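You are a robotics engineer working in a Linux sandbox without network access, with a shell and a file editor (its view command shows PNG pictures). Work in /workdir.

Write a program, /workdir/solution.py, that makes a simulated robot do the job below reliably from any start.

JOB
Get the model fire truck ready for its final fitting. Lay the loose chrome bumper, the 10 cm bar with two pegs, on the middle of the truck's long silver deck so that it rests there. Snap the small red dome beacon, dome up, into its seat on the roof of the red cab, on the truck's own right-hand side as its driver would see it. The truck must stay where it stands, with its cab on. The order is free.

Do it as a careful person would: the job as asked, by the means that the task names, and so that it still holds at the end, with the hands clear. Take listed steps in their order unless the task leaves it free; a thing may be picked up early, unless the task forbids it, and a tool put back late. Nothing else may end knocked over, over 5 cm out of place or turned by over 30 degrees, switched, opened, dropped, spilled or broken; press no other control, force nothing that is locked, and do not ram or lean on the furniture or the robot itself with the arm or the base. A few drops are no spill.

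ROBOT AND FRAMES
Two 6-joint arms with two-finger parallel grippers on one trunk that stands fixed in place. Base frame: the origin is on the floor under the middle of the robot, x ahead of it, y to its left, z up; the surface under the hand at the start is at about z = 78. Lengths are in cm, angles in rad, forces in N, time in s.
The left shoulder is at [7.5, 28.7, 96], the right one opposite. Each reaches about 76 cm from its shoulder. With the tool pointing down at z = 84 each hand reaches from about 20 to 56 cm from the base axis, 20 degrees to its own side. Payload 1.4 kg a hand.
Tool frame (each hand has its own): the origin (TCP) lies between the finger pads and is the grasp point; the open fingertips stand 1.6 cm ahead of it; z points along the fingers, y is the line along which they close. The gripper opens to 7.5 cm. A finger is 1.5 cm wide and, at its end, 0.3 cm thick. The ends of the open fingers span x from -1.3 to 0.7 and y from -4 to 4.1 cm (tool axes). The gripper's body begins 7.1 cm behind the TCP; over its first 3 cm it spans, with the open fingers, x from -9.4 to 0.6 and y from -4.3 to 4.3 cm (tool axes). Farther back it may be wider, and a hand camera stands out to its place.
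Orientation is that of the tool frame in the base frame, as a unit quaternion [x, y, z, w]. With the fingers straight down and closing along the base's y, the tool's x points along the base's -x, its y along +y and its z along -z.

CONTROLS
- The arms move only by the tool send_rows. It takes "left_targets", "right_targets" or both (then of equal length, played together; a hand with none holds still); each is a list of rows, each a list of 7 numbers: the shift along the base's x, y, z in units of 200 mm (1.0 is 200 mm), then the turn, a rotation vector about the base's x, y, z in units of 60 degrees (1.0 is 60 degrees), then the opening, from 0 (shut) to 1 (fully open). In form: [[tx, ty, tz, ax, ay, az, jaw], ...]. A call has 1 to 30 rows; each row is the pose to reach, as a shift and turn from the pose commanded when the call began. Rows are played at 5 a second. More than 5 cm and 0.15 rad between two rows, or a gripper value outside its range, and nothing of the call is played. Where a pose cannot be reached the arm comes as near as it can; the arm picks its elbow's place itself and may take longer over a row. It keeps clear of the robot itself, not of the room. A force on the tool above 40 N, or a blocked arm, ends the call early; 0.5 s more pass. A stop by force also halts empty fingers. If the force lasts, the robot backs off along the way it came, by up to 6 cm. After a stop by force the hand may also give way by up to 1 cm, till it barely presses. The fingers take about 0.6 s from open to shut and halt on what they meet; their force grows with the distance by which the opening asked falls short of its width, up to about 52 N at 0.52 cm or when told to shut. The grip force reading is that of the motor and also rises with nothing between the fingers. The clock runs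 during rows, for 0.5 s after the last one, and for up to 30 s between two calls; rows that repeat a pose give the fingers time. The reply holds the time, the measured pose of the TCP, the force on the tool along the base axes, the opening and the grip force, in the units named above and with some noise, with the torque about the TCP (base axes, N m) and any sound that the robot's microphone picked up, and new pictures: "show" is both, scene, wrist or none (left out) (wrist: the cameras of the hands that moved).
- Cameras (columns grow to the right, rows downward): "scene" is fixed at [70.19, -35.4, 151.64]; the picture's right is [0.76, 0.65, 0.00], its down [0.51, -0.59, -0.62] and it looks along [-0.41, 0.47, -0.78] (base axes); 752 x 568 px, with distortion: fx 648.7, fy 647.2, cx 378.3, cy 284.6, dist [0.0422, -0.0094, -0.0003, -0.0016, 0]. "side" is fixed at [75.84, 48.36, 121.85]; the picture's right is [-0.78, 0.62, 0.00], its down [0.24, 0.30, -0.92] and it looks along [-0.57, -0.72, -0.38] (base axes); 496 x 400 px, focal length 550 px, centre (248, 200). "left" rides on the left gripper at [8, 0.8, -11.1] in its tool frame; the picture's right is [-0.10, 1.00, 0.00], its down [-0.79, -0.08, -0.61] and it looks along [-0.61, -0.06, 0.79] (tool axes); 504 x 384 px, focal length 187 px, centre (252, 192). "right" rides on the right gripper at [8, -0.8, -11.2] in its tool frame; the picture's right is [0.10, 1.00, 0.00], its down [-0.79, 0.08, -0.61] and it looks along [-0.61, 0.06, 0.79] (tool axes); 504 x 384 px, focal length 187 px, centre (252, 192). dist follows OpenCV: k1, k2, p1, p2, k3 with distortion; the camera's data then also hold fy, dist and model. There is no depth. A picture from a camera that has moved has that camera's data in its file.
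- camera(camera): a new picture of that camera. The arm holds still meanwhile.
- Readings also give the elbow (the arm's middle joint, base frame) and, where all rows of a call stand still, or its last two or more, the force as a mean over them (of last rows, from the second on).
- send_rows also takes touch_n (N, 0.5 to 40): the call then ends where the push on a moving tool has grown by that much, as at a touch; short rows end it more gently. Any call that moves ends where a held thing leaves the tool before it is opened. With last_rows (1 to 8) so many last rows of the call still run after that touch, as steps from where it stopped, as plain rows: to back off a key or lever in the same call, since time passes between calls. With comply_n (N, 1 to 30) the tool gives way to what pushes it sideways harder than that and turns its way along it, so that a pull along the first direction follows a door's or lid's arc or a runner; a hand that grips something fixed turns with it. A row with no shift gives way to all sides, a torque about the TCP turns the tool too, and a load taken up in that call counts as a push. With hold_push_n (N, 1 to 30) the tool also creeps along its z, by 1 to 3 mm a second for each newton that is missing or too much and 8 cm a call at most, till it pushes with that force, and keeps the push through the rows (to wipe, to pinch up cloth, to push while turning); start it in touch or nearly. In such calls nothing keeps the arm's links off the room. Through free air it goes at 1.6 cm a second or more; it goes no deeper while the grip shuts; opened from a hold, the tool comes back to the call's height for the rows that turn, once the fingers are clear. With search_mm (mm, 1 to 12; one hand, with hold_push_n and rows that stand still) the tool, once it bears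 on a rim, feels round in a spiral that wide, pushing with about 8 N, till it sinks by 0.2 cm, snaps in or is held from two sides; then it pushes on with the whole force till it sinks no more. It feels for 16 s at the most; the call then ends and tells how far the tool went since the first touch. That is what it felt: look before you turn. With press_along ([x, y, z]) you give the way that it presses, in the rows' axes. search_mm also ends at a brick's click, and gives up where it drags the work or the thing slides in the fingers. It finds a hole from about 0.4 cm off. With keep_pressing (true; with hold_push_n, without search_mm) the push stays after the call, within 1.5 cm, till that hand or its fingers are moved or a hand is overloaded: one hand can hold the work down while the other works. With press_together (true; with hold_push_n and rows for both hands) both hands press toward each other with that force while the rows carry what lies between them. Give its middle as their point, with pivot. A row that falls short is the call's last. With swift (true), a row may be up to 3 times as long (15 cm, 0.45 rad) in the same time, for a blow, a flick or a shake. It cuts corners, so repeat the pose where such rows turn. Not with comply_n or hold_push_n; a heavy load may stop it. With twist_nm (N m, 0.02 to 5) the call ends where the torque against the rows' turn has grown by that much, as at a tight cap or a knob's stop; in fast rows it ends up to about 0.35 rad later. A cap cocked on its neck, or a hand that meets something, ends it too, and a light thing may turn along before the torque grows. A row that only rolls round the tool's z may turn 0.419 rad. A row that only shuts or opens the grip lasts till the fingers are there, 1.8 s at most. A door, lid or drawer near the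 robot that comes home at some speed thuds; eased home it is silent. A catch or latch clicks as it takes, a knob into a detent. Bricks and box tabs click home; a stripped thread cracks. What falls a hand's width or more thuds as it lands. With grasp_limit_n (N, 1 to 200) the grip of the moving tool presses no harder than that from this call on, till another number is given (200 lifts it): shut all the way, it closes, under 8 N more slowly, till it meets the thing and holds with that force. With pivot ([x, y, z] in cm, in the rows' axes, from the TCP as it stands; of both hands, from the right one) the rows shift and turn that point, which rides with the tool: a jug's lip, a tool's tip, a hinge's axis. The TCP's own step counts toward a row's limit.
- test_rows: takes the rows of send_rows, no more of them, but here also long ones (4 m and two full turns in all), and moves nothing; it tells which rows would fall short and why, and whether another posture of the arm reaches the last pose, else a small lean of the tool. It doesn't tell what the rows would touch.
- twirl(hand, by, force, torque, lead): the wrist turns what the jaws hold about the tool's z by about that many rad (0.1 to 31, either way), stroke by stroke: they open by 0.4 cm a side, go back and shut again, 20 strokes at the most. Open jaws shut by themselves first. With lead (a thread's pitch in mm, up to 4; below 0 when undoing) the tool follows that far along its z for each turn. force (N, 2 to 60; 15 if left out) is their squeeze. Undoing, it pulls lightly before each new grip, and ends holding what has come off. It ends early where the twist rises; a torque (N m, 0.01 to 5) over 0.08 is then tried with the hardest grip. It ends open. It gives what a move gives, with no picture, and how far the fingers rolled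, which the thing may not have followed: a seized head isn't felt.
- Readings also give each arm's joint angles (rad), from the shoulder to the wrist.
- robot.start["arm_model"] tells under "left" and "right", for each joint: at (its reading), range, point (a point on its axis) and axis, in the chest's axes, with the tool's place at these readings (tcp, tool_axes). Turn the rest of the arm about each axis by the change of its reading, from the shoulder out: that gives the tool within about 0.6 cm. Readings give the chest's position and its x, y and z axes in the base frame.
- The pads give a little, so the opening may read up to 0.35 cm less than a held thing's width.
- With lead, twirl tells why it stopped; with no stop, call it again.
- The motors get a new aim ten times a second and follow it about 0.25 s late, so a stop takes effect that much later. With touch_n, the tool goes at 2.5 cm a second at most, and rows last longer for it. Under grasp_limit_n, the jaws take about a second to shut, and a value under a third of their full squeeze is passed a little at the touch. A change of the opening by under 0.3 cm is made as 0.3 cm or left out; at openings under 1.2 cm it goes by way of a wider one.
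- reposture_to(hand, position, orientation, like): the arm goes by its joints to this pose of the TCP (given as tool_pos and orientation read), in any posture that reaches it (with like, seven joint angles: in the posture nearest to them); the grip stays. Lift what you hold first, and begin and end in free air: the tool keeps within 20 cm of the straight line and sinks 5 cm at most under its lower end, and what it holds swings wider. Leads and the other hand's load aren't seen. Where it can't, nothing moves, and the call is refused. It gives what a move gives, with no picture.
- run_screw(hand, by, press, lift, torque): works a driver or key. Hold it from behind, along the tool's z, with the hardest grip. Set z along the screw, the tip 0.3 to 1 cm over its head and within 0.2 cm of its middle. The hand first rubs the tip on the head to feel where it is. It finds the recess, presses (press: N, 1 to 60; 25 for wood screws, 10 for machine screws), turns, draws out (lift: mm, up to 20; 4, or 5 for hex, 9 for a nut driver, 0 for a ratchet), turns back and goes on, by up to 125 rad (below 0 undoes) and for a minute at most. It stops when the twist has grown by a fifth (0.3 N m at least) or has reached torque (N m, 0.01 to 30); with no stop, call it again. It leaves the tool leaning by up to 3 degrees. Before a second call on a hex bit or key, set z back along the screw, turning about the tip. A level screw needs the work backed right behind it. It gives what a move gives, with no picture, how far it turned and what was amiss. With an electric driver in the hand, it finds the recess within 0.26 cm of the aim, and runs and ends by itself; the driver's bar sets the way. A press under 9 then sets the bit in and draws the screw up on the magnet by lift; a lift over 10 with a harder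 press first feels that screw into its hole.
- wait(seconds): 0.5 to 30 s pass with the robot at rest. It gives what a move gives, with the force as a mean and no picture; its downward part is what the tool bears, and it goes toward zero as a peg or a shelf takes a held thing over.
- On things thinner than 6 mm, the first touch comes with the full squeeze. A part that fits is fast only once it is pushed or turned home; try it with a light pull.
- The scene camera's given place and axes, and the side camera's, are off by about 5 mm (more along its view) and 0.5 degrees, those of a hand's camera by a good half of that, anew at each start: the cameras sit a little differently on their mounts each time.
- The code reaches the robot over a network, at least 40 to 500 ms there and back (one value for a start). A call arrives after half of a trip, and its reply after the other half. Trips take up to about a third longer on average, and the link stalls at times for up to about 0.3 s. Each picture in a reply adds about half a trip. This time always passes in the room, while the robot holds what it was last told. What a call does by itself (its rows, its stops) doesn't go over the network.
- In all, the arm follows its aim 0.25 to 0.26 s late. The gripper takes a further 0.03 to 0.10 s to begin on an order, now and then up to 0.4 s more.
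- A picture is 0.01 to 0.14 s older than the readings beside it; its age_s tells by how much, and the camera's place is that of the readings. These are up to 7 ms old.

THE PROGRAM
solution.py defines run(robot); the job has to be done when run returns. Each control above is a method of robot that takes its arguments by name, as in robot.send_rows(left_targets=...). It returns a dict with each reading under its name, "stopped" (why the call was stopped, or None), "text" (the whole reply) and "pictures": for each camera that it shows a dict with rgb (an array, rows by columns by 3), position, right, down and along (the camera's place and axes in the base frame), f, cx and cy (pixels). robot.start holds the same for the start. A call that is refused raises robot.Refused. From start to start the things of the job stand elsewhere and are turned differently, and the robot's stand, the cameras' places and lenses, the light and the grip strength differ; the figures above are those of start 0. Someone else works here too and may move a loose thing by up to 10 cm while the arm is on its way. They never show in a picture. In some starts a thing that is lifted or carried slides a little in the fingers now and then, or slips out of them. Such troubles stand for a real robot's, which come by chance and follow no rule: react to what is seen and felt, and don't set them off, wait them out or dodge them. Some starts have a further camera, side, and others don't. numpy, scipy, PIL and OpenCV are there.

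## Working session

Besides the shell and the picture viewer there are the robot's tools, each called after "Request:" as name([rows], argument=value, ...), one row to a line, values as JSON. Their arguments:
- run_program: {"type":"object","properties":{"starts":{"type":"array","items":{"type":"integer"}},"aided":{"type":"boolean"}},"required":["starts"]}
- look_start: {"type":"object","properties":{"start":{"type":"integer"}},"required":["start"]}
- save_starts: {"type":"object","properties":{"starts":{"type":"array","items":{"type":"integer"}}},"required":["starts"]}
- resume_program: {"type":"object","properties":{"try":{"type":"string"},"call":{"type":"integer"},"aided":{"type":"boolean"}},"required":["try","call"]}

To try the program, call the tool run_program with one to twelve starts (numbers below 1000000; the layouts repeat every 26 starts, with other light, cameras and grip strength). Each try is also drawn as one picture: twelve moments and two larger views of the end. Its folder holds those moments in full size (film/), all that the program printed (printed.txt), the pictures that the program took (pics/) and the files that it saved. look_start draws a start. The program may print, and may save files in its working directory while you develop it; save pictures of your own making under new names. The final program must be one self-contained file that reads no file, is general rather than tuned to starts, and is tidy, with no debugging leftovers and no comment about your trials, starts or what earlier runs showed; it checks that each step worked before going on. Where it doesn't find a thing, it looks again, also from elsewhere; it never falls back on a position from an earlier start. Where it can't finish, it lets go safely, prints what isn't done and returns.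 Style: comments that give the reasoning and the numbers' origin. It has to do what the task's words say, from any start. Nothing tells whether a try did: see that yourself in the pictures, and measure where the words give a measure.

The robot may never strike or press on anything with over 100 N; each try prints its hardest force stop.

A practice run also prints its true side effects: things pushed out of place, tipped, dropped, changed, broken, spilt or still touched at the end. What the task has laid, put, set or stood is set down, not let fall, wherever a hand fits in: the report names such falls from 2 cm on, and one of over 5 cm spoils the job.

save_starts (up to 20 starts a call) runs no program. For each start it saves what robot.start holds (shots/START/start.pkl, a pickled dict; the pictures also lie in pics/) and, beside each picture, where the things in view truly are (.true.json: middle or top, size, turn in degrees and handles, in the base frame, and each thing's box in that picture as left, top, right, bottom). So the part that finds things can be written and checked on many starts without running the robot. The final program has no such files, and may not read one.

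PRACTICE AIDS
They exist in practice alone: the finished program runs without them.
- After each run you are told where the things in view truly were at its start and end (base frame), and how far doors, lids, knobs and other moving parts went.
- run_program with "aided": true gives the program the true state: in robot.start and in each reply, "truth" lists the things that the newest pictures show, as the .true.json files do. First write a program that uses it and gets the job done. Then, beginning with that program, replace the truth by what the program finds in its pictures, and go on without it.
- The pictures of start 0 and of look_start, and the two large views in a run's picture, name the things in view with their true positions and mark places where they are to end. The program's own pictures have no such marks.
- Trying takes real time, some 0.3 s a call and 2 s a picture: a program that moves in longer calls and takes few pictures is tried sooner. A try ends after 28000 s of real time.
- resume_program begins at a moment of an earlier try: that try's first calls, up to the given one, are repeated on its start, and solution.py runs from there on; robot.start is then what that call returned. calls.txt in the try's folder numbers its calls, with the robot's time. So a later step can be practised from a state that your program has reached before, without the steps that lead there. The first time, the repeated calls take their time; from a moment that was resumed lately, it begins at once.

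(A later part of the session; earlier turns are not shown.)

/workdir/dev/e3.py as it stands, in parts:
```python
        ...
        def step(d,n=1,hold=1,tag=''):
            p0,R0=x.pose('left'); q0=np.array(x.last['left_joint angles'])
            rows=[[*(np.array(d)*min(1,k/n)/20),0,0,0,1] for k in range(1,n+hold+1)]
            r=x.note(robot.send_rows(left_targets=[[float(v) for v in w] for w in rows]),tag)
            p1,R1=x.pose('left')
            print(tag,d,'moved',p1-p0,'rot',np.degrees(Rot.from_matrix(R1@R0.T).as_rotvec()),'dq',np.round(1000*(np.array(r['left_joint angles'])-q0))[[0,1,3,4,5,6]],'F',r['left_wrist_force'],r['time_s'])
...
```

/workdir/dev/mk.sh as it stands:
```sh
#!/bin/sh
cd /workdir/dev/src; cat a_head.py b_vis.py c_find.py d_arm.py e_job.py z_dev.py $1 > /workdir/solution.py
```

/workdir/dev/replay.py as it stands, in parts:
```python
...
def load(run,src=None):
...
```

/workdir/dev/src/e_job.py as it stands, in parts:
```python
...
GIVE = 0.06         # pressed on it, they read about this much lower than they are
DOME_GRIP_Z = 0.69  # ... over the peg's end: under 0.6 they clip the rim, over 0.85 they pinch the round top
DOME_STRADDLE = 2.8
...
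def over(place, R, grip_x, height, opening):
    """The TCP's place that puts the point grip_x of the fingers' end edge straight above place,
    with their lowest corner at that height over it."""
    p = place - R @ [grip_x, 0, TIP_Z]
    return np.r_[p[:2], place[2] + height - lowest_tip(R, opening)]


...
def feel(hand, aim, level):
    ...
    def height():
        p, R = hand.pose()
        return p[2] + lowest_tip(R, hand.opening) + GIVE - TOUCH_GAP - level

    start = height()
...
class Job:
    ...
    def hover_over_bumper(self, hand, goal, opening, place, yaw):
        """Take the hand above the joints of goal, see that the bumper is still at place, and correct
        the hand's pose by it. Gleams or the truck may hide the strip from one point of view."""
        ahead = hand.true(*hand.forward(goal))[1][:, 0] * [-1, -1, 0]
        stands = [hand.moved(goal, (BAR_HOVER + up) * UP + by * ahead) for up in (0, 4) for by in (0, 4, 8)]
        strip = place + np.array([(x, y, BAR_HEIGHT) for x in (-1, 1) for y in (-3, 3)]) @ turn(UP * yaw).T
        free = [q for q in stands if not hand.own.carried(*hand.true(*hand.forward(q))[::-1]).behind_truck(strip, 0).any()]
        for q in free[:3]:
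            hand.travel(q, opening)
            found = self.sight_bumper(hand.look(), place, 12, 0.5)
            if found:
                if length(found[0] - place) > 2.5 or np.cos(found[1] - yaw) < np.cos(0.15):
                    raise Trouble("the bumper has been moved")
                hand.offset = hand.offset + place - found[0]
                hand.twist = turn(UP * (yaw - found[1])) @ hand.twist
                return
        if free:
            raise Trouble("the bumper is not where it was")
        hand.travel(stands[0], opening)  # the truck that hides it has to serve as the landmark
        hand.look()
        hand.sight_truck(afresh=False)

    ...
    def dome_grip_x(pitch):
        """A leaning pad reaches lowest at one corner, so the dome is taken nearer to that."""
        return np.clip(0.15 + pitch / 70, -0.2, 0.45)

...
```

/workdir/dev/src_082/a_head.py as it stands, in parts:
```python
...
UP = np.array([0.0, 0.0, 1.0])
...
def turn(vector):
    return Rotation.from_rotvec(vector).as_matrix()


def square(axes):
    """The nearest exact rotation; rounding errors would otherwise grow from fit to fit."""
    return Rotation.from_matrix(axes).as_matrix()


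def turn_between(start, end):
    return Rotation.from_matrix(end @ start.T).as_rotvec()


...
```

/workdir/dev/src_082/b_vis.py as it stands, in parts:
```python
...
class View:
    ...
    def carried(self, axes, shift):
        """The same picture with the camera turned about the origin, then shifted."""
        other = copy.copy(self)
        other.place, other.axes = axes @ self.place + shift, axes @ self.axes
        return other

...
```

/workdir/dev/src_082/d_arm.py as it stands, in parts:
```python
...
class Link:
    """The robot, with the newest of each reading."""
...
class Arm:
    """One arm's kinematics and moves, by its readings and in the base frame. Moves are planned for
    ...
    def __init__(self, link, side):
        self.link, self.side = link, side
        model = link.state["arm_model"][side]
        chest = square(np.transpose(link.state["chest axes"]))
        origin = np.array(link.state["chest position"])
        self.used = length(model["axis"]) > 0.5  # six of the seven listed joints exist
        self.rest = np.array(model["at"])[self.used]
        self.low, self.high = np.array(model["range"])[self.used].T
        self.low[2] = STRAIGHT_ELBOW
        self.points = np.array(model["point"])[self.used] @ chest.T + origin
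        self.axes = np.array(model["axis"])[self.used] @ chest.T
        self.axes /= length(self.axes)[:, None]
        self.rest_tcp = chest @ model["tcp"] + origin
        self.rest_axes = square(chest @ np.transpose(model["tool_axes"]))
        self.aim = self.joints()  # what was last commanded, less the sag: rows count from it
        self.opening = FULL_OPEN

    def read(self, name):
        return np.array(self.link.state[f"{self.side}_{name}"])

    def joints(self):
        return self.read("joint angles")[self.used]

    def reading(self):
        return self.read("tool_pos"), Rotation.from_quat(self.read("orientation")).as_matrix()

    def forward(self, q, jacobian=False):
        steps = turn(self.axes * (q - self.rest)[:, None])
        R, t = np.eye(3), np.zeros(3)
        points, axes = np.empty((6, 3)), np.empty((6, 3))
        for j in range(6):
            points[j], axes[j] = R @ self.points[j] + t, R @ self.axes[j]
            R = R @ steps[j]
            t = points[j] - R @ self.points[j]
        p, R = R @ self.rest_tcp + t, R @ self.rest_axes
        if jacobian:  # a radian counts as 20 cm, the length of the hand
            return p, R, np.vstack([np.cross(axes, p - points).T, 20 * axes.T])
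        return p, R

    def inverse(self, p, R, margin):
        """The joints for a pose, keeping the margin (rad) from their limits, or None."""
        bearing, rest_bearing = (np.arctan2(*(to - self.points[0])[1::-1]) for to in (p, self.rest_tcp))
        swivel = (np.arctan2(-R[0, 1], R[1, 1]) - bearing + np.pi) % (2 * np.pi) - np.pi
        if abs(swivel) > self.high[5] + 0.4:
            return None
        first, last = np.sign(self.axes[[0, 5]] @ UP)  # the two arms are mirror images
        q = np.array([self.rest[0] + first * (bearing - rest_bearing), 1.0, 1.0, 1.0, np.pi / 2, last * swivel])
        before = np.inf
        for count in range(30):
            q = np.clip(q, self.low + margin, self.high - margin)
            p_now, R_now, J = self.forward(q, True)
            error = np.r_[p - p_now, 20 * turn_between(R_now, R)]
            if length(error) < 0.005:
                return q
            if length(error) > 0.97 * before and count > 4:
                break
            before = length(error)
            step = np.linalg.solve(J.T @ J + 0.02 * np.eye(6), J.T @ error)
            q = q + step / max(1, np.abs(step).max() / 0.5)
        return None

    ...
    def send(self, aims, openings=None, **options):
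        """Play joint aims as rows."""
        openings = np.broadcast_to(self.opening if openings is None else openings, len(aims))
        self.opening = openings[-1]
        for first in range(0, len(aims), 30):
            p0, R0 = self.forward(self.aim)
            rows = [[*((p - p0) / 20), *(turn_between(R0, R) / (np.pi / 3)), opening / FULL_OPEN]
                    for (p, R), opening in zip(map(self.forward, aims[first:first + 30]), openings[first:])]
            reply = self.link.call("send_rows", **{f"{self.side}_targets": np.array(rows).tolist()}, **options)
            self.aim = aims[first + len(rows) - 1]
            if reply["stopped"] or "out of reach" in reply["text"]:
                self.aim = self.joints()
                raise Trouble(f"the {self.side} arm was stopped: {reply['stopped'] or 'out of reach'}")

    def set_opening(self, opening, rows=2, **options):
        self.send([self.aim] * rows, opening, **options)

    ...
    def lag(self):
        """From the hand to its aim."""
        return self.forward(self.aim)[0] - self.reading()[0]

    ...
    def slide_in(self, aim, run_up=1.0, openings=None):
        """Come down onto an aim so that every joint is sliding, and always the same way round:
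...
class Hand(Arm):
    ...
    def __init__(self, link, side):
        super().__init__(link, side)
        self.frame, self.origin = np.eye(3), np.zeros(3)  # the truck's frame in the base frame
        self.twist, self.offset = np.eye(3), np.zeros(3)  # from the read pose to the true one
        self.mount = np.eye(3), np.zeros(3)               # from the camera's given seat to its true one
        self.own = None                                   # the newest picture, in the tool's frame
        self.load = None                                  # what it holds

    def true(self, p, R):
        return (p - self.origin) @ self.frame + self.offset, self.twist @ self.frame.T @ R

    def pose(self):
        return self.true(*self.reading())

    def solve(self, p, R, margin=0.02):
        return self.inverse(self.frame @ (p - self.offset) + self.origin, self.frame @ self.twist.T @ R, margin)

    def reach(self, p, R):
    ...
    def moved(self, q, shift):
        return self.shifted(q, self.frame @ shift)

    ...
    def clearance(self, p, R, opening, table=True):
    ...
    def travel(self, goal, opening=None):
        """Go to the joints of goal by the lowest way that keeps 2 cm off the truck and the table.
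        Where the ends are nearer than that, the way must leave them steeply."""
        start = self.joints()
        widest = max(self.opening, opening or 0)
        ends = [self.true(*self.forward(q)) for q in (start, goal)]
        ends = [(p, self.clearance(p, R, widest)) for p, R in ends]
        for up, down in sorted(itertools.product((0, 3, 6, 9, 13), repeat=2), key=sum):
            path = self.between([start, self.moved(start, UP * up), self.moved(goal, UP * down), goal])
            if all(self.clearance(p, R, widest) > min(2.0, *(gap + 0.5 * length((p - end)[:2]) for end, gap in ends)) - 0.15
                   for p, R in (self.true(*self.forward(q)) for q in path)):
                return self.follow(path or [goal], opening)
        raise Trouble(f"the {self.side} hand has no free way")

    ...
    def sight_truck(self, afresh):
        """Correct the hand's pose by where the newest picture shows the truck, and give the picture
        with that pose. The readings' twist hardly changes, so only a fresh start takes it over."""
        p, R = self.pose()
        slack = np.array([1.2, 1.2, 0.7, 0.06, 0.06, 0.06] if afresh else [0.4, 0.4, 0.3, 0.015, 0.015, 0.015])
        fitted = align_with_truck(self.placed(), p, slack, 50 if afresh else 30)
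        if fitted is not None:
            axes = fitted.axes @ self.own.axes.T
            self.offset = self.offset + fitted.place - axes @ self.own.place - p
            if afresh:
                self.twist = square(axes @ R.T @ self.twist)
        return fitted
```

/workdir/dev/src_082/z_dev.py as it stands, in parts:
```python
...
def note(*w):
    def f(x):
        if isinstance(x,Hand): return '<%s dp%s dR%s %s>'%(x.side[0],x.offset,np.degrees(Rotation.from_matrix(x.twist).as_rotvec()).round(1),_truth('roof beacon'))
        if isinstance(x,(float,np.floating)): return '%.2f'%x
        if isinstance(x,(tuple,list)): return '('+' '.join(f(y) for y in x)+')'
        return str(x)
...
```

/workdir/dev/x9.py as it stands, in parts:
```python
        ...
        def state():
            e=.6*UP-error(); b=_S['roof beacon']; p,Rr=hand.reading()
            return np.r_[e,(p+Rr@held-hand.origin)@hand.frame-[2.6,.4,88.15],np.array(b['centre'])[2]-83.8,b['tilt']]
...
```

```bash
cd /workdir/dev; python3 - <<'E'
import re
p='src/d_arm.py'; s=open(p).read()
def rep(a,b,n=1):
    global s
    assert s.count(a)==n,(a,s.count(a)); s=s.replace(a,b)
rep('''        self.aim = self.joints()  # what was''','''        self.bias = np.zeros(6)   # rad: how far the joints truly stand beyond their readings
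        self.aim = self.joints()  # what was''')
rep("steps = turn(self.axes * (q - self.rest)[:, None])","steps = turn(self.axes * (q + self.bias - self.rest)[:, None])")
rep('''    def inverse(self, p, R, margin):''','''    def nominal(self, q):
        """The pose that the robot itself reckons with for these joints."""
        return self.forward(q - self.bias)

    def inverse(self, p, R, margin):''')
rep("p0, R0 = self.forward(self.aim)","p0, R0 = self.nominal(self.aim)")
rep("zip(map(self.forward, aims[first:first + 30])","zip(map(self.nominal, aims[first:first + 30])")
rep("return self.forward(self.aim)[0] - self.reading()[0]","return self.nominal(self.aim)[0] - self.reading()[0]")
rep('''        self.twist, self.offset = np.eye(3), np.zeros(3)  # from the read pose to the true one
''','''        self.offset = np.zeros(3)                         # the error that the joints' bias leaves
''')
rep('''    def true(self, p, R):
        return (p - self.origin) @ self.frame + self.offset, self.twist @ self.frame.T @ R

    def pose(self):
        return self.true(*self.reading())

    def solve(self, p, R, margin=0.02):
        return self.inverse(self.frame @ (p - self.offset) + self.origin, self.frame @ self.twist.T @ R, margin)
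''','''    def pose(self, q=None):
        """The hand's true pose with these joints, or else as it stands."""
        if q is None:  # the tool's pose is read more finely than the joints are
            (p, R), (p_read, R_read), (p0, R0) = self.forward(self.joints()), self.reading(), self.nominal(self.joints())
            p, R = p + p_read - p0, R_read @ R0.T @ R
        else:
            p, R = self.forward(q)
        return (p - self.origin) @ self.frame + self.offset, self.frame.T @ R

    def correct(self, p, R):
        """Take this as the hand's true pose. The readings' twist follows the wrist's three joints."""
        for _ in range(2):
            axes = self.forward(self.joints(), True)[2][3:, 3:] / 20
            self.bias[3:] += np.linalg.solve(axes, self.frame @ turn_between(self.pose()[1], R))
        self.offset = self.offset + p - self.pose()[0]

    def solve(self, p, R, margin=0.02):
        return self.inverse(self.frame @ (p - self.offset) + self.origin, self.frame @ R, margin)
''')
rep("ends = [self.true(*self.forward(q)) for q in (start, goal)]\n        ends = [(p, self.clearance(p, R, widest)) for p, R in ends]","ends = [(p, self.clearance(p, R, widest)) for p, R in map(self.pose, (start, goal))]")
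rep("for p, R in (self.true(*self.forward(q)) for q in path))","for p, R in map(self.pose, path))")
rep('''            self.offset = self.offset + fitted.place - axes @ self.own.place - p
            if afresh:
                self.twist = square(axes @ R.T @ self.twist)
''','''            self.correct(fitted.place - axes @ self.own.place, axes if afresh else R)
''')
rep("with that pose. The readings' twist hardly changes, so only a fresh start takes it over.","with that pose. The joints' bias hardly changes, so only a fresh start takes the attitude over.")
open(p,'w').write(s)
p='src/e_job.py'; s=open(p).read()
rep("ahead = hand.true(*hand.forward(goal))[1][:, 0]","ahead = hand.pose(goal)[1][:, 0]")
rep("hand.own.carried(*hand.true(*hand.forward(q))[::-1])","hand.own.carried(*hand.pose(q)[::-1])")
rep('''                hand.offset = hand.offset + place - found[0]
                hand.twist = turn(UP * (yaw - found[1])) @ hand.twist
''','''                p, R = hand.pose()
                hand.correct(p + place - found[0], turn(UP * (yaw - found[1])) @ R)
''')
rep("return np.clip(0.15 + pitch / 70, -0.2, 0.45)","return np.clip(0.15 + pitch / 70, -0.2, 0.55)")
rep("DOME_GRIP_Z = 0.69  #","DOME_GRIP_Z = 0.7  #")
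open(p,'w').write(s)
p='src/z_dev.py'; s=open(p).read()
rep("np.degrees(Rotation.from_matrix(x.twist).as_rotvec()).round(1)","np.degrees(x.bias[3:]).round(1)")
open(p,'w').write(s)
E
grep -n "twist\|\.true(" src/*.py; python3 - <<'E'
import sys; sys.path.insert(0,'/workdir/dev')
from replay import *
m,robot=load('082_start150'); link=m.Link(robot); a=m.Arm(link,'left'); D=[]
for c,st in robot.log:
    link.state.update(st); p,R=a.reading(); p0,R0=a.forward(a.joints()); D.append(np.r_[p-p0,np.degrees(m.turn_between(R0,R))])
print(np.mean(D,0),np.std(D,0),np.abs(D).max(0)); print(robot.log[30][1]['left_joint angles'],robot.log[30][1]['left_tool_pos'],robot.log[30][1]['left_orientation'])
E
```

```text
src/d_arm.py:219:        """Take this as the hand's true pose. The readings' twist follows the wrist's three joints."""
[-0.01  0.02  0.01  0.01 -0.01  0.02] [0.03 0.03 0.03 0.06 0.07 0.07] [0.08 0.08 0.1  0.15 0.18 0.21]
[0.286, 0.993, 0.0, 1.084, 0.693, 1.243, -0.737] [57.29, 12.24, 80.2] [0.501, 0.83, -0.115, 0.214]
```

```bash
cd /workdir/dev; cat > y18.py <<'E'
SAVE=False
class Done(Exception): pass
def feel(hand,aim,level):
    rng=np.random.default_rng(1); out=[]
    aim=hand.moved(aim,0.6*UP)
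    for k in range(36):
        a=hand.moved(aim,rng.normal(0,0.08,3))
        hand.slide_in(a,openings=(2.6,1.6)); rec=[(1.6,*hand.reading(),hand.joints())]
        seq=[(1.2,1.6,1.2,1.6,0),(0,1.6,0,1.6,0),(2.0,1.6,2.0,1.6,0)][k%3]
        for w in seq:
            hand.set_opening(w,1); rec.append((w,*hand.reading(),hand.joints()))
        out.append((k%3,hand.nominal(a),a,rec))
    pickle.dump((out,hand.forward(aim,True)[2]),open('exp.pkl','wb'))
    raise Done
Job.persist=lambda self,step,n: step()
Job.hold_truck=lambda self,hand: None
_run3=run
def run(robot):
    try: _run3(robot)
    except (Done,Trouble) as t: print('end',t)
E
./mk.sh ../y18.py
```

```text
(no output)
```

Request:
run_program(starts=[139,105,148,110], aided=true)

```text
start 139: the program ran to its end; ended at 301 s after 229 calls; force stops 0; side effects: none; picture: runs/090_start139/film.png
truly, at the start (base frame, cm): chrome bumper middle [52.1, -12.0, 79.4], turned 139.0 degrees; truck deck top [40.2, -3.8, 83.8], turned -90.0 degrees; truck cab middle [40.0, 14.8, 83.8], turned -90.0 degrees; boom rest middle [40.0, 7.3, 85.1], turned -90.0 degrees; front left wheel middle [35.8, 12.5, 80.1], turned to -0.0 degrees (shut 0.0, open 360.0); front right wheel middle [44.2, 12.5, 80.1], turned to -0.0 degrees (shut 0.0, open 360.0); model fire truck middle [39.9, -2.9, 82.1], turned -90.0 degrees; roof beacon middle [52.0, 12.0, 78.6], turned -90.0 degrees; rear left wheel middle [36.5, -15.4, 80.1], turned to -0.0 degrees (shut 0.0, open 360.0); rear right wheel middle [43.4, -15.4, 80.1], turned to -0.0 degrees (shut 0.0, open 360.0); wax tin middle [60.5, -43.0, 78.7], turned -90.0 degrees; dusting brush middle [55.7, -63.4, 78.5], turned -89.0 degrees; cement brush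 middle [59.5, -61.1, 78.3], turned -92.0 degrees; wide paint brush middle [63.0, -61.2, 78.4], turned -86.0 degrees
truly, at the end (base frame, cm): chrome bumper middle [52.1, -12.0, 79.4], turned 139.0 degrees; truck deck top [40.2, -3.8, 83.8], turned -90.0 degrees; truck cab middle [40.0, 14.8, 83.8], turned -90.0 degrees; roof beacon middle [52.0, 12.0, 78.6], turned -90.0 degrees; front right wheel middle [44.2, 12.5, 80.1], turned to -0.0 degrees (shut 0.0, open 360.0); boom rest middle [40.0, 7.3, 85.1], turned -90.0 degrees; model fire truck middle [39.9, -2.9, 82.1], turned -90.0 degrees; mirror stay middle [78.7, 20.0, 78.4], turned -90.0 degrees; rear right wheel middle [43.4, -15.4, 80.1], turned to -0.0 degrees (shut 0.0, open 360.0); mirror head middle [80.2, 18.0, 78.5], turned -90.0 degrees; ladder bracket middle [81.0, 7.6, 78.5], turned 129.0 degrees; mirror stay middle [81.7, 16.6, 78.5], turned -90.0 degrees; ladder bracket middle [81.3, 3.9, 78.5], turned -98.0 degrees; mirror stay middle [82.0, 19.6, 78.5], turned -90.0 degrees; ladder bracket middle [81.4, 1.6, 78.5], turned 63.0 degrees; rear left wheel middle [36.5, -15.4, 80.1], turned to -0.0 degrees (shut 0.0, open 360.0)
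truly, parts that move: front left wheel turns from 0 (shut) to 360 (open) degrees: -0 at the start, -0 to -0 on the way, -0 at the end; front right wheel turns from 0 (shut) to 360 (open) degrees: -0 at the start, -0 to -0 on the way, -0 at the end; rear left wheel turns from 0 (shut) to 360 (open) degrees: -0 at the start, -0 to -0 on the way, -0 at the end; rear right wheel turns from 0 (shut) to 360 (open) degrees: -0 at the start, -0 to -0 on the way, -0 at the end
end

start 105: the program ran to its end; ended at 374 s after 229 calls; force stops 0; side effects: none; picture: runs/090_start105/film.png
truly, at the start (base frame, cm): chrome bumper middle [56.3, -9.4, 79.2], turned 9.0 degrees; truck deck top [45.2, -8.8, 83.8], turned -90.0 degrees; truck cab middle [45.0, 9.8, 83.8], turned -90.0 degrees; front left wheel middle [40.8, 7.5, 80.1], turned to -0.0 degrees (shut 0.0, open 360.0); boom rest middle [45.0, 2.3, 85.1], turned -90.0 degrees; model fire truck middle [44.9, -7.9, 82.1], turned -90.0 degrees; front right wheel middle [49.2, 7.5, 80.1], turned to -0.0 degrees (shut 0.0, open 360.0); rear left wheel middle [41.5, -20.4, 80.1], turned to -0.0 degrees (shut 0.0, open 360.0); roof beacon middle [57.0, 7.0, 78.6], turned -90.0 degrees; rear right wheel middle [48.4, -20.4, 80.1], turned to -0.0 degrees (shut 0.0, open 360.0)
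truly, at the end (base frame, cm): chrome bumper middle [56.3, -9.4, 79.2], turned 9.0 degrees; truck deck top [45.2, -8.8, 83.8], turned -90.0 degrees; truck cab middle [45.0, 9.8, 83.8], turned -90.0 degrees; roof beacon middle [57.0, 7.0, 78.6], turned -90.0 degrees; front right wheel middle [49.2, 7.5, 80.1], turned to -0.0 degrees (shut 0.0, open 360.0); boom rest middle [45.0, 2.3, 85.1], turned -90.0 degrees; model fire truck middle [44.9, -7.9, 82.1], turned -90.0 degrees; mirror stay middle [83.7, 15.0, 78.4], turned -90.0 degrees; mirror head middle [85.2, 13.0, 78.5], turned -90.0 degrees; rear right wheel middle [48.4, -20.4, 80.1], turned to -0.0 degrees (shut 0.0, open 360.0); ladder bracket middle [86.0, 2.6, 78.5], turned 129.0 degrees; mirror stay middle [86.7, 11.6, 78.5], turned -90.0 degrees; ladder bracket middle [86.3, -1.1, 78.5], turned -98.0 degrees; mirror stay middle [87.0, 14.6, 78.5], turned -90.0 degrees; rear left wheel middle [41.5, -20.4, 80.1], turned to -0.0 degrees (shut 0.0, open 360.0); mirror stay middle [88.9, 10.9, 78.5], turned -90.0 degrees
truly, parts that move: front left wheel turns from 0 (shut) to 360 (open) degrees: -0 at the start, -0 to -0 on the way, -0 at the end; front right wheel turns from 0 (shut) to 360 (open) degrees: -0 at the start, -0 to -0 on the way, -0 at the end; rear left wheel turns from 0 (shut) to 360 (open) degrees: -0 at the start, -0 to -0 on the way, -0 at the end; rear right wheel turns from 0 (shut) to 360 (open) degrees: -0 at the start, -0 to -0 on the way, -0 at the end; magnifier head turns from -15 (shut) to 60 (open) degrees: -0 at the start, -0 to -0 on the way, -0 at the end
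end

start 148: the program ran to its end; ended at 345 s after 231 calls; force stops 0; side effects: none; picture: runs/090_start148/film.png
truly, at the start (base frame, cm): chrome bumper middle [52.4, -20.5, 79.4], turned 152.0 degrees; truck deck top [40.2, -8.8, 83.8], turned -90.0 degrees; truck cab middle [40.0, 9.8, 83.8], turned -90.0 degrees; front left wheel middle [35.8, 7.5, 80.1], turned to -0.0 degrees (shut 0.0, open 360.0); boom rest middle [40.0, 2.3, 85.1], turned -90.0 degrees; front right wheel middle [44.2, 7.5, 80.1], turned to -0.0 degrees (shut 0.0, open 360.0); model fire truck middle [39.9, -7.9, 82.1], turned -90.0 degrees; roof beacon middle [52.0, 7.0, 78.6], turned -90.0 degrees; rear left wheel middle [36.5, -20.4, 80.1], turned to -0.0 degrees (shut 0.0, open 360.0); rear right wheel middle [43.4, -20.4, 80.1], turned to -0.0 degrees (shut 0.0, open 360.0); wax tin middle [60.5, -48.0, 78.7], turned -90.0 degrees; dusting brush middle [55.7, -68.4, 78.5], turned -89.0 degrees
truly, at the end (base frame, cm): chrome bumper middle [52.4, -20.5, 79.4], turned 152.0 degrees; truck deck top [40.2, -8.8, 83.8], turned -90.0 degrees; truck cab middle [40.0, 9.8, 83.8], turned -90.0 degrees; roof beacon middle [52.0, 7.0, 78.6], turned -90.0 degrees; front right wheel middle [44.2, 7.5, 80.1], turned to -0.0 degrees (shut 0.0, open 360.0); boom rest middle [40.0, 2.3, 85.1], turned -90.0 degrees; model fire truck middle [39.9, -7.9, 82.1], turned -90.0 degrees; mirror stay middle [78.7, 15.0, 78.4], turned -90.0 degrees; rear right wheel middle [43.4, -20.4, 80.1], turned to -0.0 degrees (shut 0.0, open 360.0); mirror head middle [80.2, 13.0, 78.5], turned -90.0 degrees; ladder bracket middle [81.0, 2.6, 78.5], turned 129.0 degrees; rear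 left wheel middle [36.5, -20.4, 80.1], turned to -0.0 degrees (shut 0.0, open 360.0); mirror stay middle [81.7, 11.6, 78.5], turned -90.0 degrees; ladder bracket middle [81.3, -1.1, 78.5], turned -98.0 degrees; mirror stay middle [82.0, 14.6, 78.5], turned -90.0 degrees; ladder bracket middle [81.4, -3.4, 78.5], turned 63.0 degrees
truly, parts that move: front left wheel turns from 0 (shut) to 360 (open) degrees: -0 at the start, -0 to -0 on the way, -0 at the end; front right wheel turns from 0 (shut) to 360 (open) degrees: -0 at the start, -0 to -0 on the way, -0 at the end; rear left wheel turns from 0 (shut) to 360 (open) degrees: -0 at the start, -0 to -0 on the way, -0 at the end; rear right wheel turns from 0 (shut) to 360 (open) degrees: -0 at the start, -0 to -0 on the way, -0 at the end; clothes peg leg turns from 0 (shut) to 14 (open) degrees: -0 at the start, -0 to -0 on the way, -0 at the end
end

start 110: the program ran to its end; ended at 338 s after 227 calls; force stops 0; side effects: none; picture: runs/090_start110/film.png
truly, at the start (base frame, cm): chrome bumper middle [58.6, -26.6, 79.3], turned -3.0 degrees; truck deck top [45.2, -8.8, 83.8], turned -90.0 degrees; truck cab middle [45.0, 9.8, 83.8], turned -90.0 degrees; front left wheel middle [40.8, 7.5, 80.1], turned to -0.0 degrees (shut 0.0, open 360.0); boom rest middle [45.0, 2.3, 85.1], turned -90.0 degrees; model fire truck middle [44.9, -7.9, 82.1], turned -90.0 degrees; front right wheel middle [49.2, 7.5, 80.1], turned to -0.0 degrees (shut 0.0, open 360.0); rear left wheel middle [41.5, -20.4, 80.1], turned to -0.0 degrees (shut 0.0, open 360.0); roof beacon middle [57.0, 7.0, 78.6], turned -90.0 degrees; rear right wheel middle [48.4, -20.4, 80.1], turned to -0.0 degrees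 (shut 0.0, open 360.0)
truly, at the end (base frame, cm): chrome bumper middle [58.6, -26.6, 79.3], turned -3.0 degrees; truck deck top [45.2, -8.8, 83.8], turned -90.0 degrees; truck cab middle [45.0, 9.8, 83.8], turned -90.0 degrees; roof beacon middle [57.0, 7.0, 78.6], turned -90.0 degrees; front right wheel middle [49.2, 7.5, 80.1], turned to -0.0 degrees (shut 0.0, open 360.0); boom rest middle [45.0, 2.3, 85.1], turned -90.0 degrees; model fire truck middle [44.9, -7.9, 82.1], turned -90.0 degrees; mirror stay middle [83.7, 15.0, 78.4], turned -90.0 degrees; mirror head middle [85.2, 13.0, 78.5], turned -90.0 degrees; rear right wheel middle [48.4, -20.4, 80.1], turned to -0.0 degrees (shut 0.0, open 360.0); ladder bracket middle [86.0, 2.6, 78.5], turned 129.0 degrees; mirror stay middle [86.7, 11.6, 78.5], turned -90.0 degrees; ladder bracket middle [86.3, -1.1, 78.5], turned -98.0 degrees; mirror stay middle [87.0, 14.6, 78.5], turned -90.0 degrees; ladder bracket middle [86.4, -3.4, 78.5], turned 63.0 degrees; rear left wheel middle [41.5, -20.4, 80.1], turned to -0.0 degrees (shut 0.0, open 360.0)
truly, parts that move: front left wheel turns from 0 (shut) to 360 (open) degrees: -0 at the start, -0 to -0 on the way, -0 at the end; front right wheel turns from 0 (shut) to 360 (open) degrees: -0 at the start, -0 to -0 on the way, -0 at the end; rear left wheel turns from 0 (shut) to 360 (open) degrees: -0 at the start, -0 to -0 on the way, -0 at the end; rear right wheel turns from 0 (shut) to 360 (open) degrees: -0 at the start, -0 to -0 on the way, -0 at the end; magnifier head turns from -15 (shut) to 60 (open) degrees: -0 at the start, -0 to -0 on the way, -0 at the end
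end
```

```bash
cd /workdir/dev; cat > tn.py <<'E'
import pickle,glob,sys,numpy as np
from scipy.spatial.transform import Rotation
np.set_printoptions(precision=2,suppress=True,linewidth=200)
ALL=[]
for d in sorted(glob.glob('/workdir/runs/%s_*'%sys.argv[1])):
    out,J=pickle.load(open(d+'/exp.pkl','rb'))
    Z=np.array([[r[1][2]-o[1][0][2] for r in o[3]] for o in out]); K=np.array([o[0] for o in out])
    Q=np.array([[np.linalg.solve(J,np.r_[r[1]-o[1][0],20*Rotation.from_matrix(r[2]@o[1][1].T).as_rotvec()]) for r in o[3]] for o in out])*1e3
    D=np.diff(Z); ALL.append((Z-np.median(Z),D,K))
    print(d[-3:],'Jz',J[2].round(0),'z mean',Z.mean(0),'sd',Z.std(0),'rms jump',np.sqrt((D**2).mean(0)))
    print('    q err mean',Q.mean((0,1)),'sd',Q.std((0,1)),'rms dq',np.sqrt((np.diff(Q,axis=1)**2).mean((0,1))))
    if len(sys.argv)>2 and d.endswith(sys.argv[2]): print(np.c_[K,Z][:18])
Z,D,K=(np.concatenate(x) for x in zip(*ALL))
for k in range(3): print(k,'P>0.08',(np.abs(D[K==k])>0.08).mean(0),'P>0.15',(np.abs(D[K==k])>0.15).mean(0))
z,d=Z[:,:-1].ravel(),D.ravel()
for lo,hi in zip([-9,-.2,-.1,-.05,0,.05,.1,.2],[-.2,-.1,-.05,0,.05,.1,.2,9]):
    s=(z>=lo)&(z<hi); print(lo,hi,s.sum(),'up>.1 %.2f down>.1 %.2f  up>.15 %.2f down>.15 %.2f'%((d[s]>.1).mean(),(d[s]<-.1).mean(),(d[s]>.15).mean(),(d[s]<-.15).mean()))
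E
python3 tn.py 090 139
```

```text
105 Jz [ -0. -53. -32.  -7.  -2.  -0.] z mean [0.47 0.46 0.46 0.47 0.46 0.47] sd [0.13 0.13 0.13 0.13 0.13 0.13] rms jump [0.06 0.02 0.02 0.02 0.  ]
    q err mean [ -0.14 -12.     6.59  -4.59  -1.86   5.97] sd [0.8  2.41 4.36 4.67 1.71 1.34] rms dq [0.58 0.74 1.94 3.   0.9  0.82]
110 Jz [ -0. -52. -31.  -7.  -2.  -0.] z mean [0.21 0.25 0.25 0.25 0.26 0.26] sd [0.15 0.17 0.18 0.18 0.18 0.17] rms jump [0.08 0.04 0.02 0.03 0.01]
    q err mean [ 1.25 -1.23 -8.13 11.55 -3.57  4.79] sd [1.08 3.65 6.91 4.97 2.   1.94] rms dq [0.69 0.94 2.32 2.67 1.18 0.96]
139 Jz [ -0. -47. -27.  -2.   0.  -0.] z mean [-0.39 -0.38 -0.39 -0.38 -0.38 -0.38] sd [0.1  0.13 0.12 0.11 0.12 0.1 ] rms jump [0.06 0.05 0.04 0.06 0.04]
    q err mean [-0.82  0.89 12.24  5.13 -0.86  3.82] sd [1.1  2.62 4.39 4.16 1.92 1.69] rms dq [0.66 0.83 2.51 2.76 1.27 1.12]
[[ 0.   -0.47 -0.47 -0.47 -0.44 -0.44 -0.43]
 [ 1.   -0.26 -0.27 -0.27 -0.26 -0.22 -0.25]
 [ 2.   -0.29 -0.28 -0.28 -0.28 -0.28 -0.29]
 [ 0.   -0.45 -0.3  -0.3  -0.3  -0.3  -0.3 ]
 [ 1.   -0.43 -0.43 -0.43 -0.43 -0.42 -0.42]
 [ 2.   -0.33 -0.35 -0.34 -0.34 -0.33 -0.33]
 [ 0.   -0.47 -0.49 -0.49 -0.34 -0.33 -0.32]
 [ 1.   -0.41 -0.4  -0.44 -0.44 -0.44 -0.44]
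 [ 2.   -0.36 -0.35 -0.35 -0.36 -0.36 -0.36]
 [ 0.   -0.59 -0.58 -0.58 -0.39 -0.64 -0.44]
 [ 1.   -0.47 -0.39 -0.38 -0.38 -0.39 -0.38]
 [ 2.   -0.47 -0.49 -0.48 -0.49 -0.48 -0.48]
 [ 0.   -0.53 -0.54 -0.55 -0.54 -0.54 -0.54]
 [ 1.   -0.54 -0.55 -0.53 -0.54 -0.37 -0.39]
 [ 2.   -0.34 -0.35 -0.53 -0.54 -0.54 -0.51]
 [ 0.   -0.33 -0.33 -0.33 -0.33 -0.38 -0.37]
 [ 1.   -0.54 -0.56 -0.56 -0.55 -0.45 -0.39]
 [ 2.   -0.41 -0.44 -0.43 -0.43 -0.44 -0.43]]
148 Jz [ -0. -49. -29.  -4.  -1.  -0.] z mean [-0.07 -0.05 -0.04 -0.05 -0.04 -0.04] sd [0.1  0.1  0.09 0.09 0.08 0.08] rms jump [0.06 0.02 0.01 0.02 0.01]
    q err mean [ -0.39   7.3  -11.72   5.26   1.12   4.21] sd [1.05 2.38 4.97 4.42 1.53 1.83] rms dq [0.52 0.97 2.47 2.98 0.87 0.86]
0 P>0.08 [0.19 0.06 0.04 0.02 0.02] P>0.15 [0.06 0.04 0.02 0.02 0.02]
1 P>0.08 [0.04 0.02 0.   0.04 0.  ] P>0.15 [0.04 0.   0.   0.02 0.  ]
2 P>0.08 [0.12 0.02 0.02 0.02 0.  ] P>0.15 [0.04 0.02 0.   0.   0.  ]
-9 -0.2 63 up>.1 0.06 down>.1 0.02  up>.15 0.03 down>.15 0.02
-0.2 -0.1 102 up>.1 0.05 down>.1 0.01  up>.15 0.04 down>.15 0.00
-0.1 -0.05 85 up>.1 0.02 down>.1 0.00  up>.15 0.00 down>.15 0.00
-0.05 0 109 up>.1 0.01 down>.1 0.02  up>.15 0.00 down>.15 0.01
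0 0.05 152 up>.1 0.00 down>.1 0.01  up>.15 0.00 down>.15 0.01
0.05 0.1 126 up>.1 0.01 down>.1 0.01  up>.15 0.01 down>.15 0.00
0.1 0.2 46 up>.1 0.04 down>.1 0.00  up>.15 0.04 down>.15 0.00
0.2 9 37 up>.1 0.00 down>.1 0.05  up>.15 0.00 down>.15 0.05
```

```bash
cd /workdir/runs; for d in 082_* 077_* 069_*; do echo "$(echo $d | sed 's/start//') $(grep 'sight bumper' $d/notes.txt | sed 's/.*sight bumper \([-0-9.]*\) \[ *\([-0-9.]*\) *\([-0-9.]*\) *\([0-9]*\)[^]]*\] \(None\)\?.*/\1@\4\5/' | sed 's/@83/D/; s/@7[0-9]/T/; s/None/-/' | head -14 | tr '\n' ' ')"; done
```

```text
082_143 0.26D- 0.43T 0.35T 0.78T 0.30D 
082_144 0.23D- 0.81T 0.55T 0.95T 0.34D 
082_145 0.40D- 0.70T 0.59T 1.05T 0.46D 
082_146 0.45D 0.44D 0.44D 0.44D 0.45D 
082_147 0.20D- 0.82T 0.59T 0.14T- 0.84T 0.41D 
082_148 0.26D- 0.68T 0.10T- 1.04T 0.31D 
082_149 0.29D- 0.79T 0.59T 0.88T 0.27D- 0.69T 0.54T 0.86T 0.64D 
082_150 0.18D- 0.83T 0.57T 0.85T 0.49D 
082_151 0.33D- 0.81T 0.60T 0.73T 0.53D 
082_152 0.23D- 0.64T 0.41T 0.91T 0.36D 
077_131 0.28D- 0.76T 0.25T 0.87T 0.27D- 0.77T 0.31T 0.83T 0.27D- 0.21T- 0.44D 
077_132 0.24D- 0.79T 0.54T 0.81T 0.51D 
077_137 0.22D- 0.69T 0.57T 0.51T 0.61D 
077_138 0.27D- 0.68T 0.58T 0.67T 0.27D- 0.81T 0.06T- 0.68T 0.62D 
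077_139 0.22D- 0.76T 0.45T 0.99T 0.43D 
077_140 0.39D- 0.84T 0.63T 0.92T 0.51D 
077_141 0.06D- 0.56T 0.51T 0.94T 0.20D- 0.23T- 0.40D 0.20D- 0.23T- 0.39D 0.51D 0.52D 0.20D- 0.23T- 
077_142 0.28D- 0.61T 0.25T 0.80T 0.63D 
069_130 
069_131 0.27D- 0.78T 0.29T 0.82T 0.27D- 0.80T 0.05T- 0.08T- 0.07T- 0.06T- 0.27D- 0.80T 0.05T- 0.10T- 
069_132 0.26D- 0.74T 0.54T 0.77T 0.51D 
069_133 0.21D- 0.73T 0.59T 0.78T 0.44D 
069_134 0.31D- 0.53T 0.67T 0.70T 0.29D- 0.23T- 0.31D 
069_135 0.33D- 0.83T 0.63T 0.83T 0.48D 
069_136 0.38D- 0.93T 0.69T 0.90T 0.53D 
069_137 0.19D- 0.70T 0.55T 0.52T 0.64D 
```

```bash
cd /workdir/dev; ./mk.sh; wc -l src/*; cat src/a_head.py
```

```text
   75 src/a_head.py
  266 src/b_vis.py
  100 src/c_find.py
  333 src/d_arm.py
  624 src/e_job.py
   49 src/z_dev.py
 1447 total
"""Lay the chrome bumper on the fire truck's deck and snap the beacon into the cab's roof.

The arms' readings are off by millimetres and degrees, so the hand cameras measure each hand
against the truck itself. All places are in cm in the truck's frame: the origin on the floor
under the cab's middle, y the way the truck drives, x to its driver's right, z up.
"""
import collections
import copy
import itertools
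import re

import cv2
import numpy as np
from scipy.spatial.transform import Rotation

UP = np.array([0.0, 0.0, 1.0])
TABLE = 78.0

# The truck's measures, taken from pictures of the model.
DECK_Z, DECK_HALF, DECK_REAR, DECK_FRONT, DECK_PLATE = 83.8, 4.83, -39.2, -7.35, 0.2
LEDGE_X, LEDGE_Z, LEDGE_REAR = -4.57, 84.7, -27.6  # a step along the deck's left side
STEP_X = -2.4                                      # its inner edge
DECK_MIDDLE = np.array([0.2, -18.6, DECK_Z])       # of the free stretch beside that step
SEAT = np.array([2.40, 0.56, 87.32])               # the front boss on the roof's right side
SEAT_SLOPE = np.array([0.24, 0.0, 1.0])            # the normal of the roof there
# The roof is a convex cap: rings of (height, half width, y where the round front begins, front).
ROOF_RINGS, ROOF_REAR = ((86.5, 3.89, 1.9, 3.92), (87.15, 3.28, 1.7, 3.4), (87.5, 1.5, 0.5, 1.8)), -4.45
TRUCK_BOXES = np.array([
    [[-4.0, -4.5, TABLE], [4.0, 4.2, 87.5]],       # cab
    [[-5.0, -7.4, TABLE], [5.0, 5.6, 84.0]],       # bonnet and mudguards
    [[-5.0, -40.4, TABLE], [5.0, -7.3, DECK_Z]],   # body
    [[-4.6, -27.7, TABLE], [-2.4, -7.3, LEDGE_Z]],  # step
    [[-2.1, -10.5, TABLE], [2.1, -7.0, 86.5]]])    # boom rest

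# The bumper in its own frame: the origin under the bar's middle, x the way the pegs point.
BAR_HEIGHT, BAR_WIDTH, BAR_HALF = 0.95, 1.55, 4.8
STRIP_HALF = np.array([0.54, 2.85])                # the cream strip on top of the bar
PEG_Y, PEG_Z, PEG_END = 1.2, 0.4, 2.75

# The beacon: a red dome on a chrome rim with a peg below; heights above the peg's end.
DOME_WIDTH, DOME_Z = 0.75, 0.8

# A finger's outline as its hand's camera sees it: (tool x, thickness outward from the pad, tool z).
FINGER = np.array([[-2.78, 0, -1.5], [-0.46, 0, 1.6], [0.59, 0, 1.6], [0.59, 0.29, 1.6],
                   [0.66, 0.74, -1.16], [0.66, 1.3, -2.5]])
FULL_OPEN = 7.5


class Trouble(Exception):
    """A step did not work; the text says which."""


def turn(vector):
    return Rotation.from_rotvec(vector).as_matrix()


def square(axes):
    """The nearest exact rotation; rounding errors would otherwise grow from fit to fit."""
    return Rotation.from_matrix(axes).as_matrix()


def turn_between(start, end):
    return Rotation.from_matrix(end @ start.T).as_rotvec()


def attitude(yaw, pitch=0.0, roll=0.0):
    """Tool axes from degrees. All zero: fingers down, closing along y, the camera on the -x side.
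    Pitch leans the fingers away from the camera, roll leans them along their closing line."""
    return Rotation.from_euler("ZYX", [yaw, -pitch, roll], degrees=True).as_matrix() @ np.diag([-1, 1, -1])


def length(vectors):
    return np.linalg.norm(vectors, axis=-1)
```

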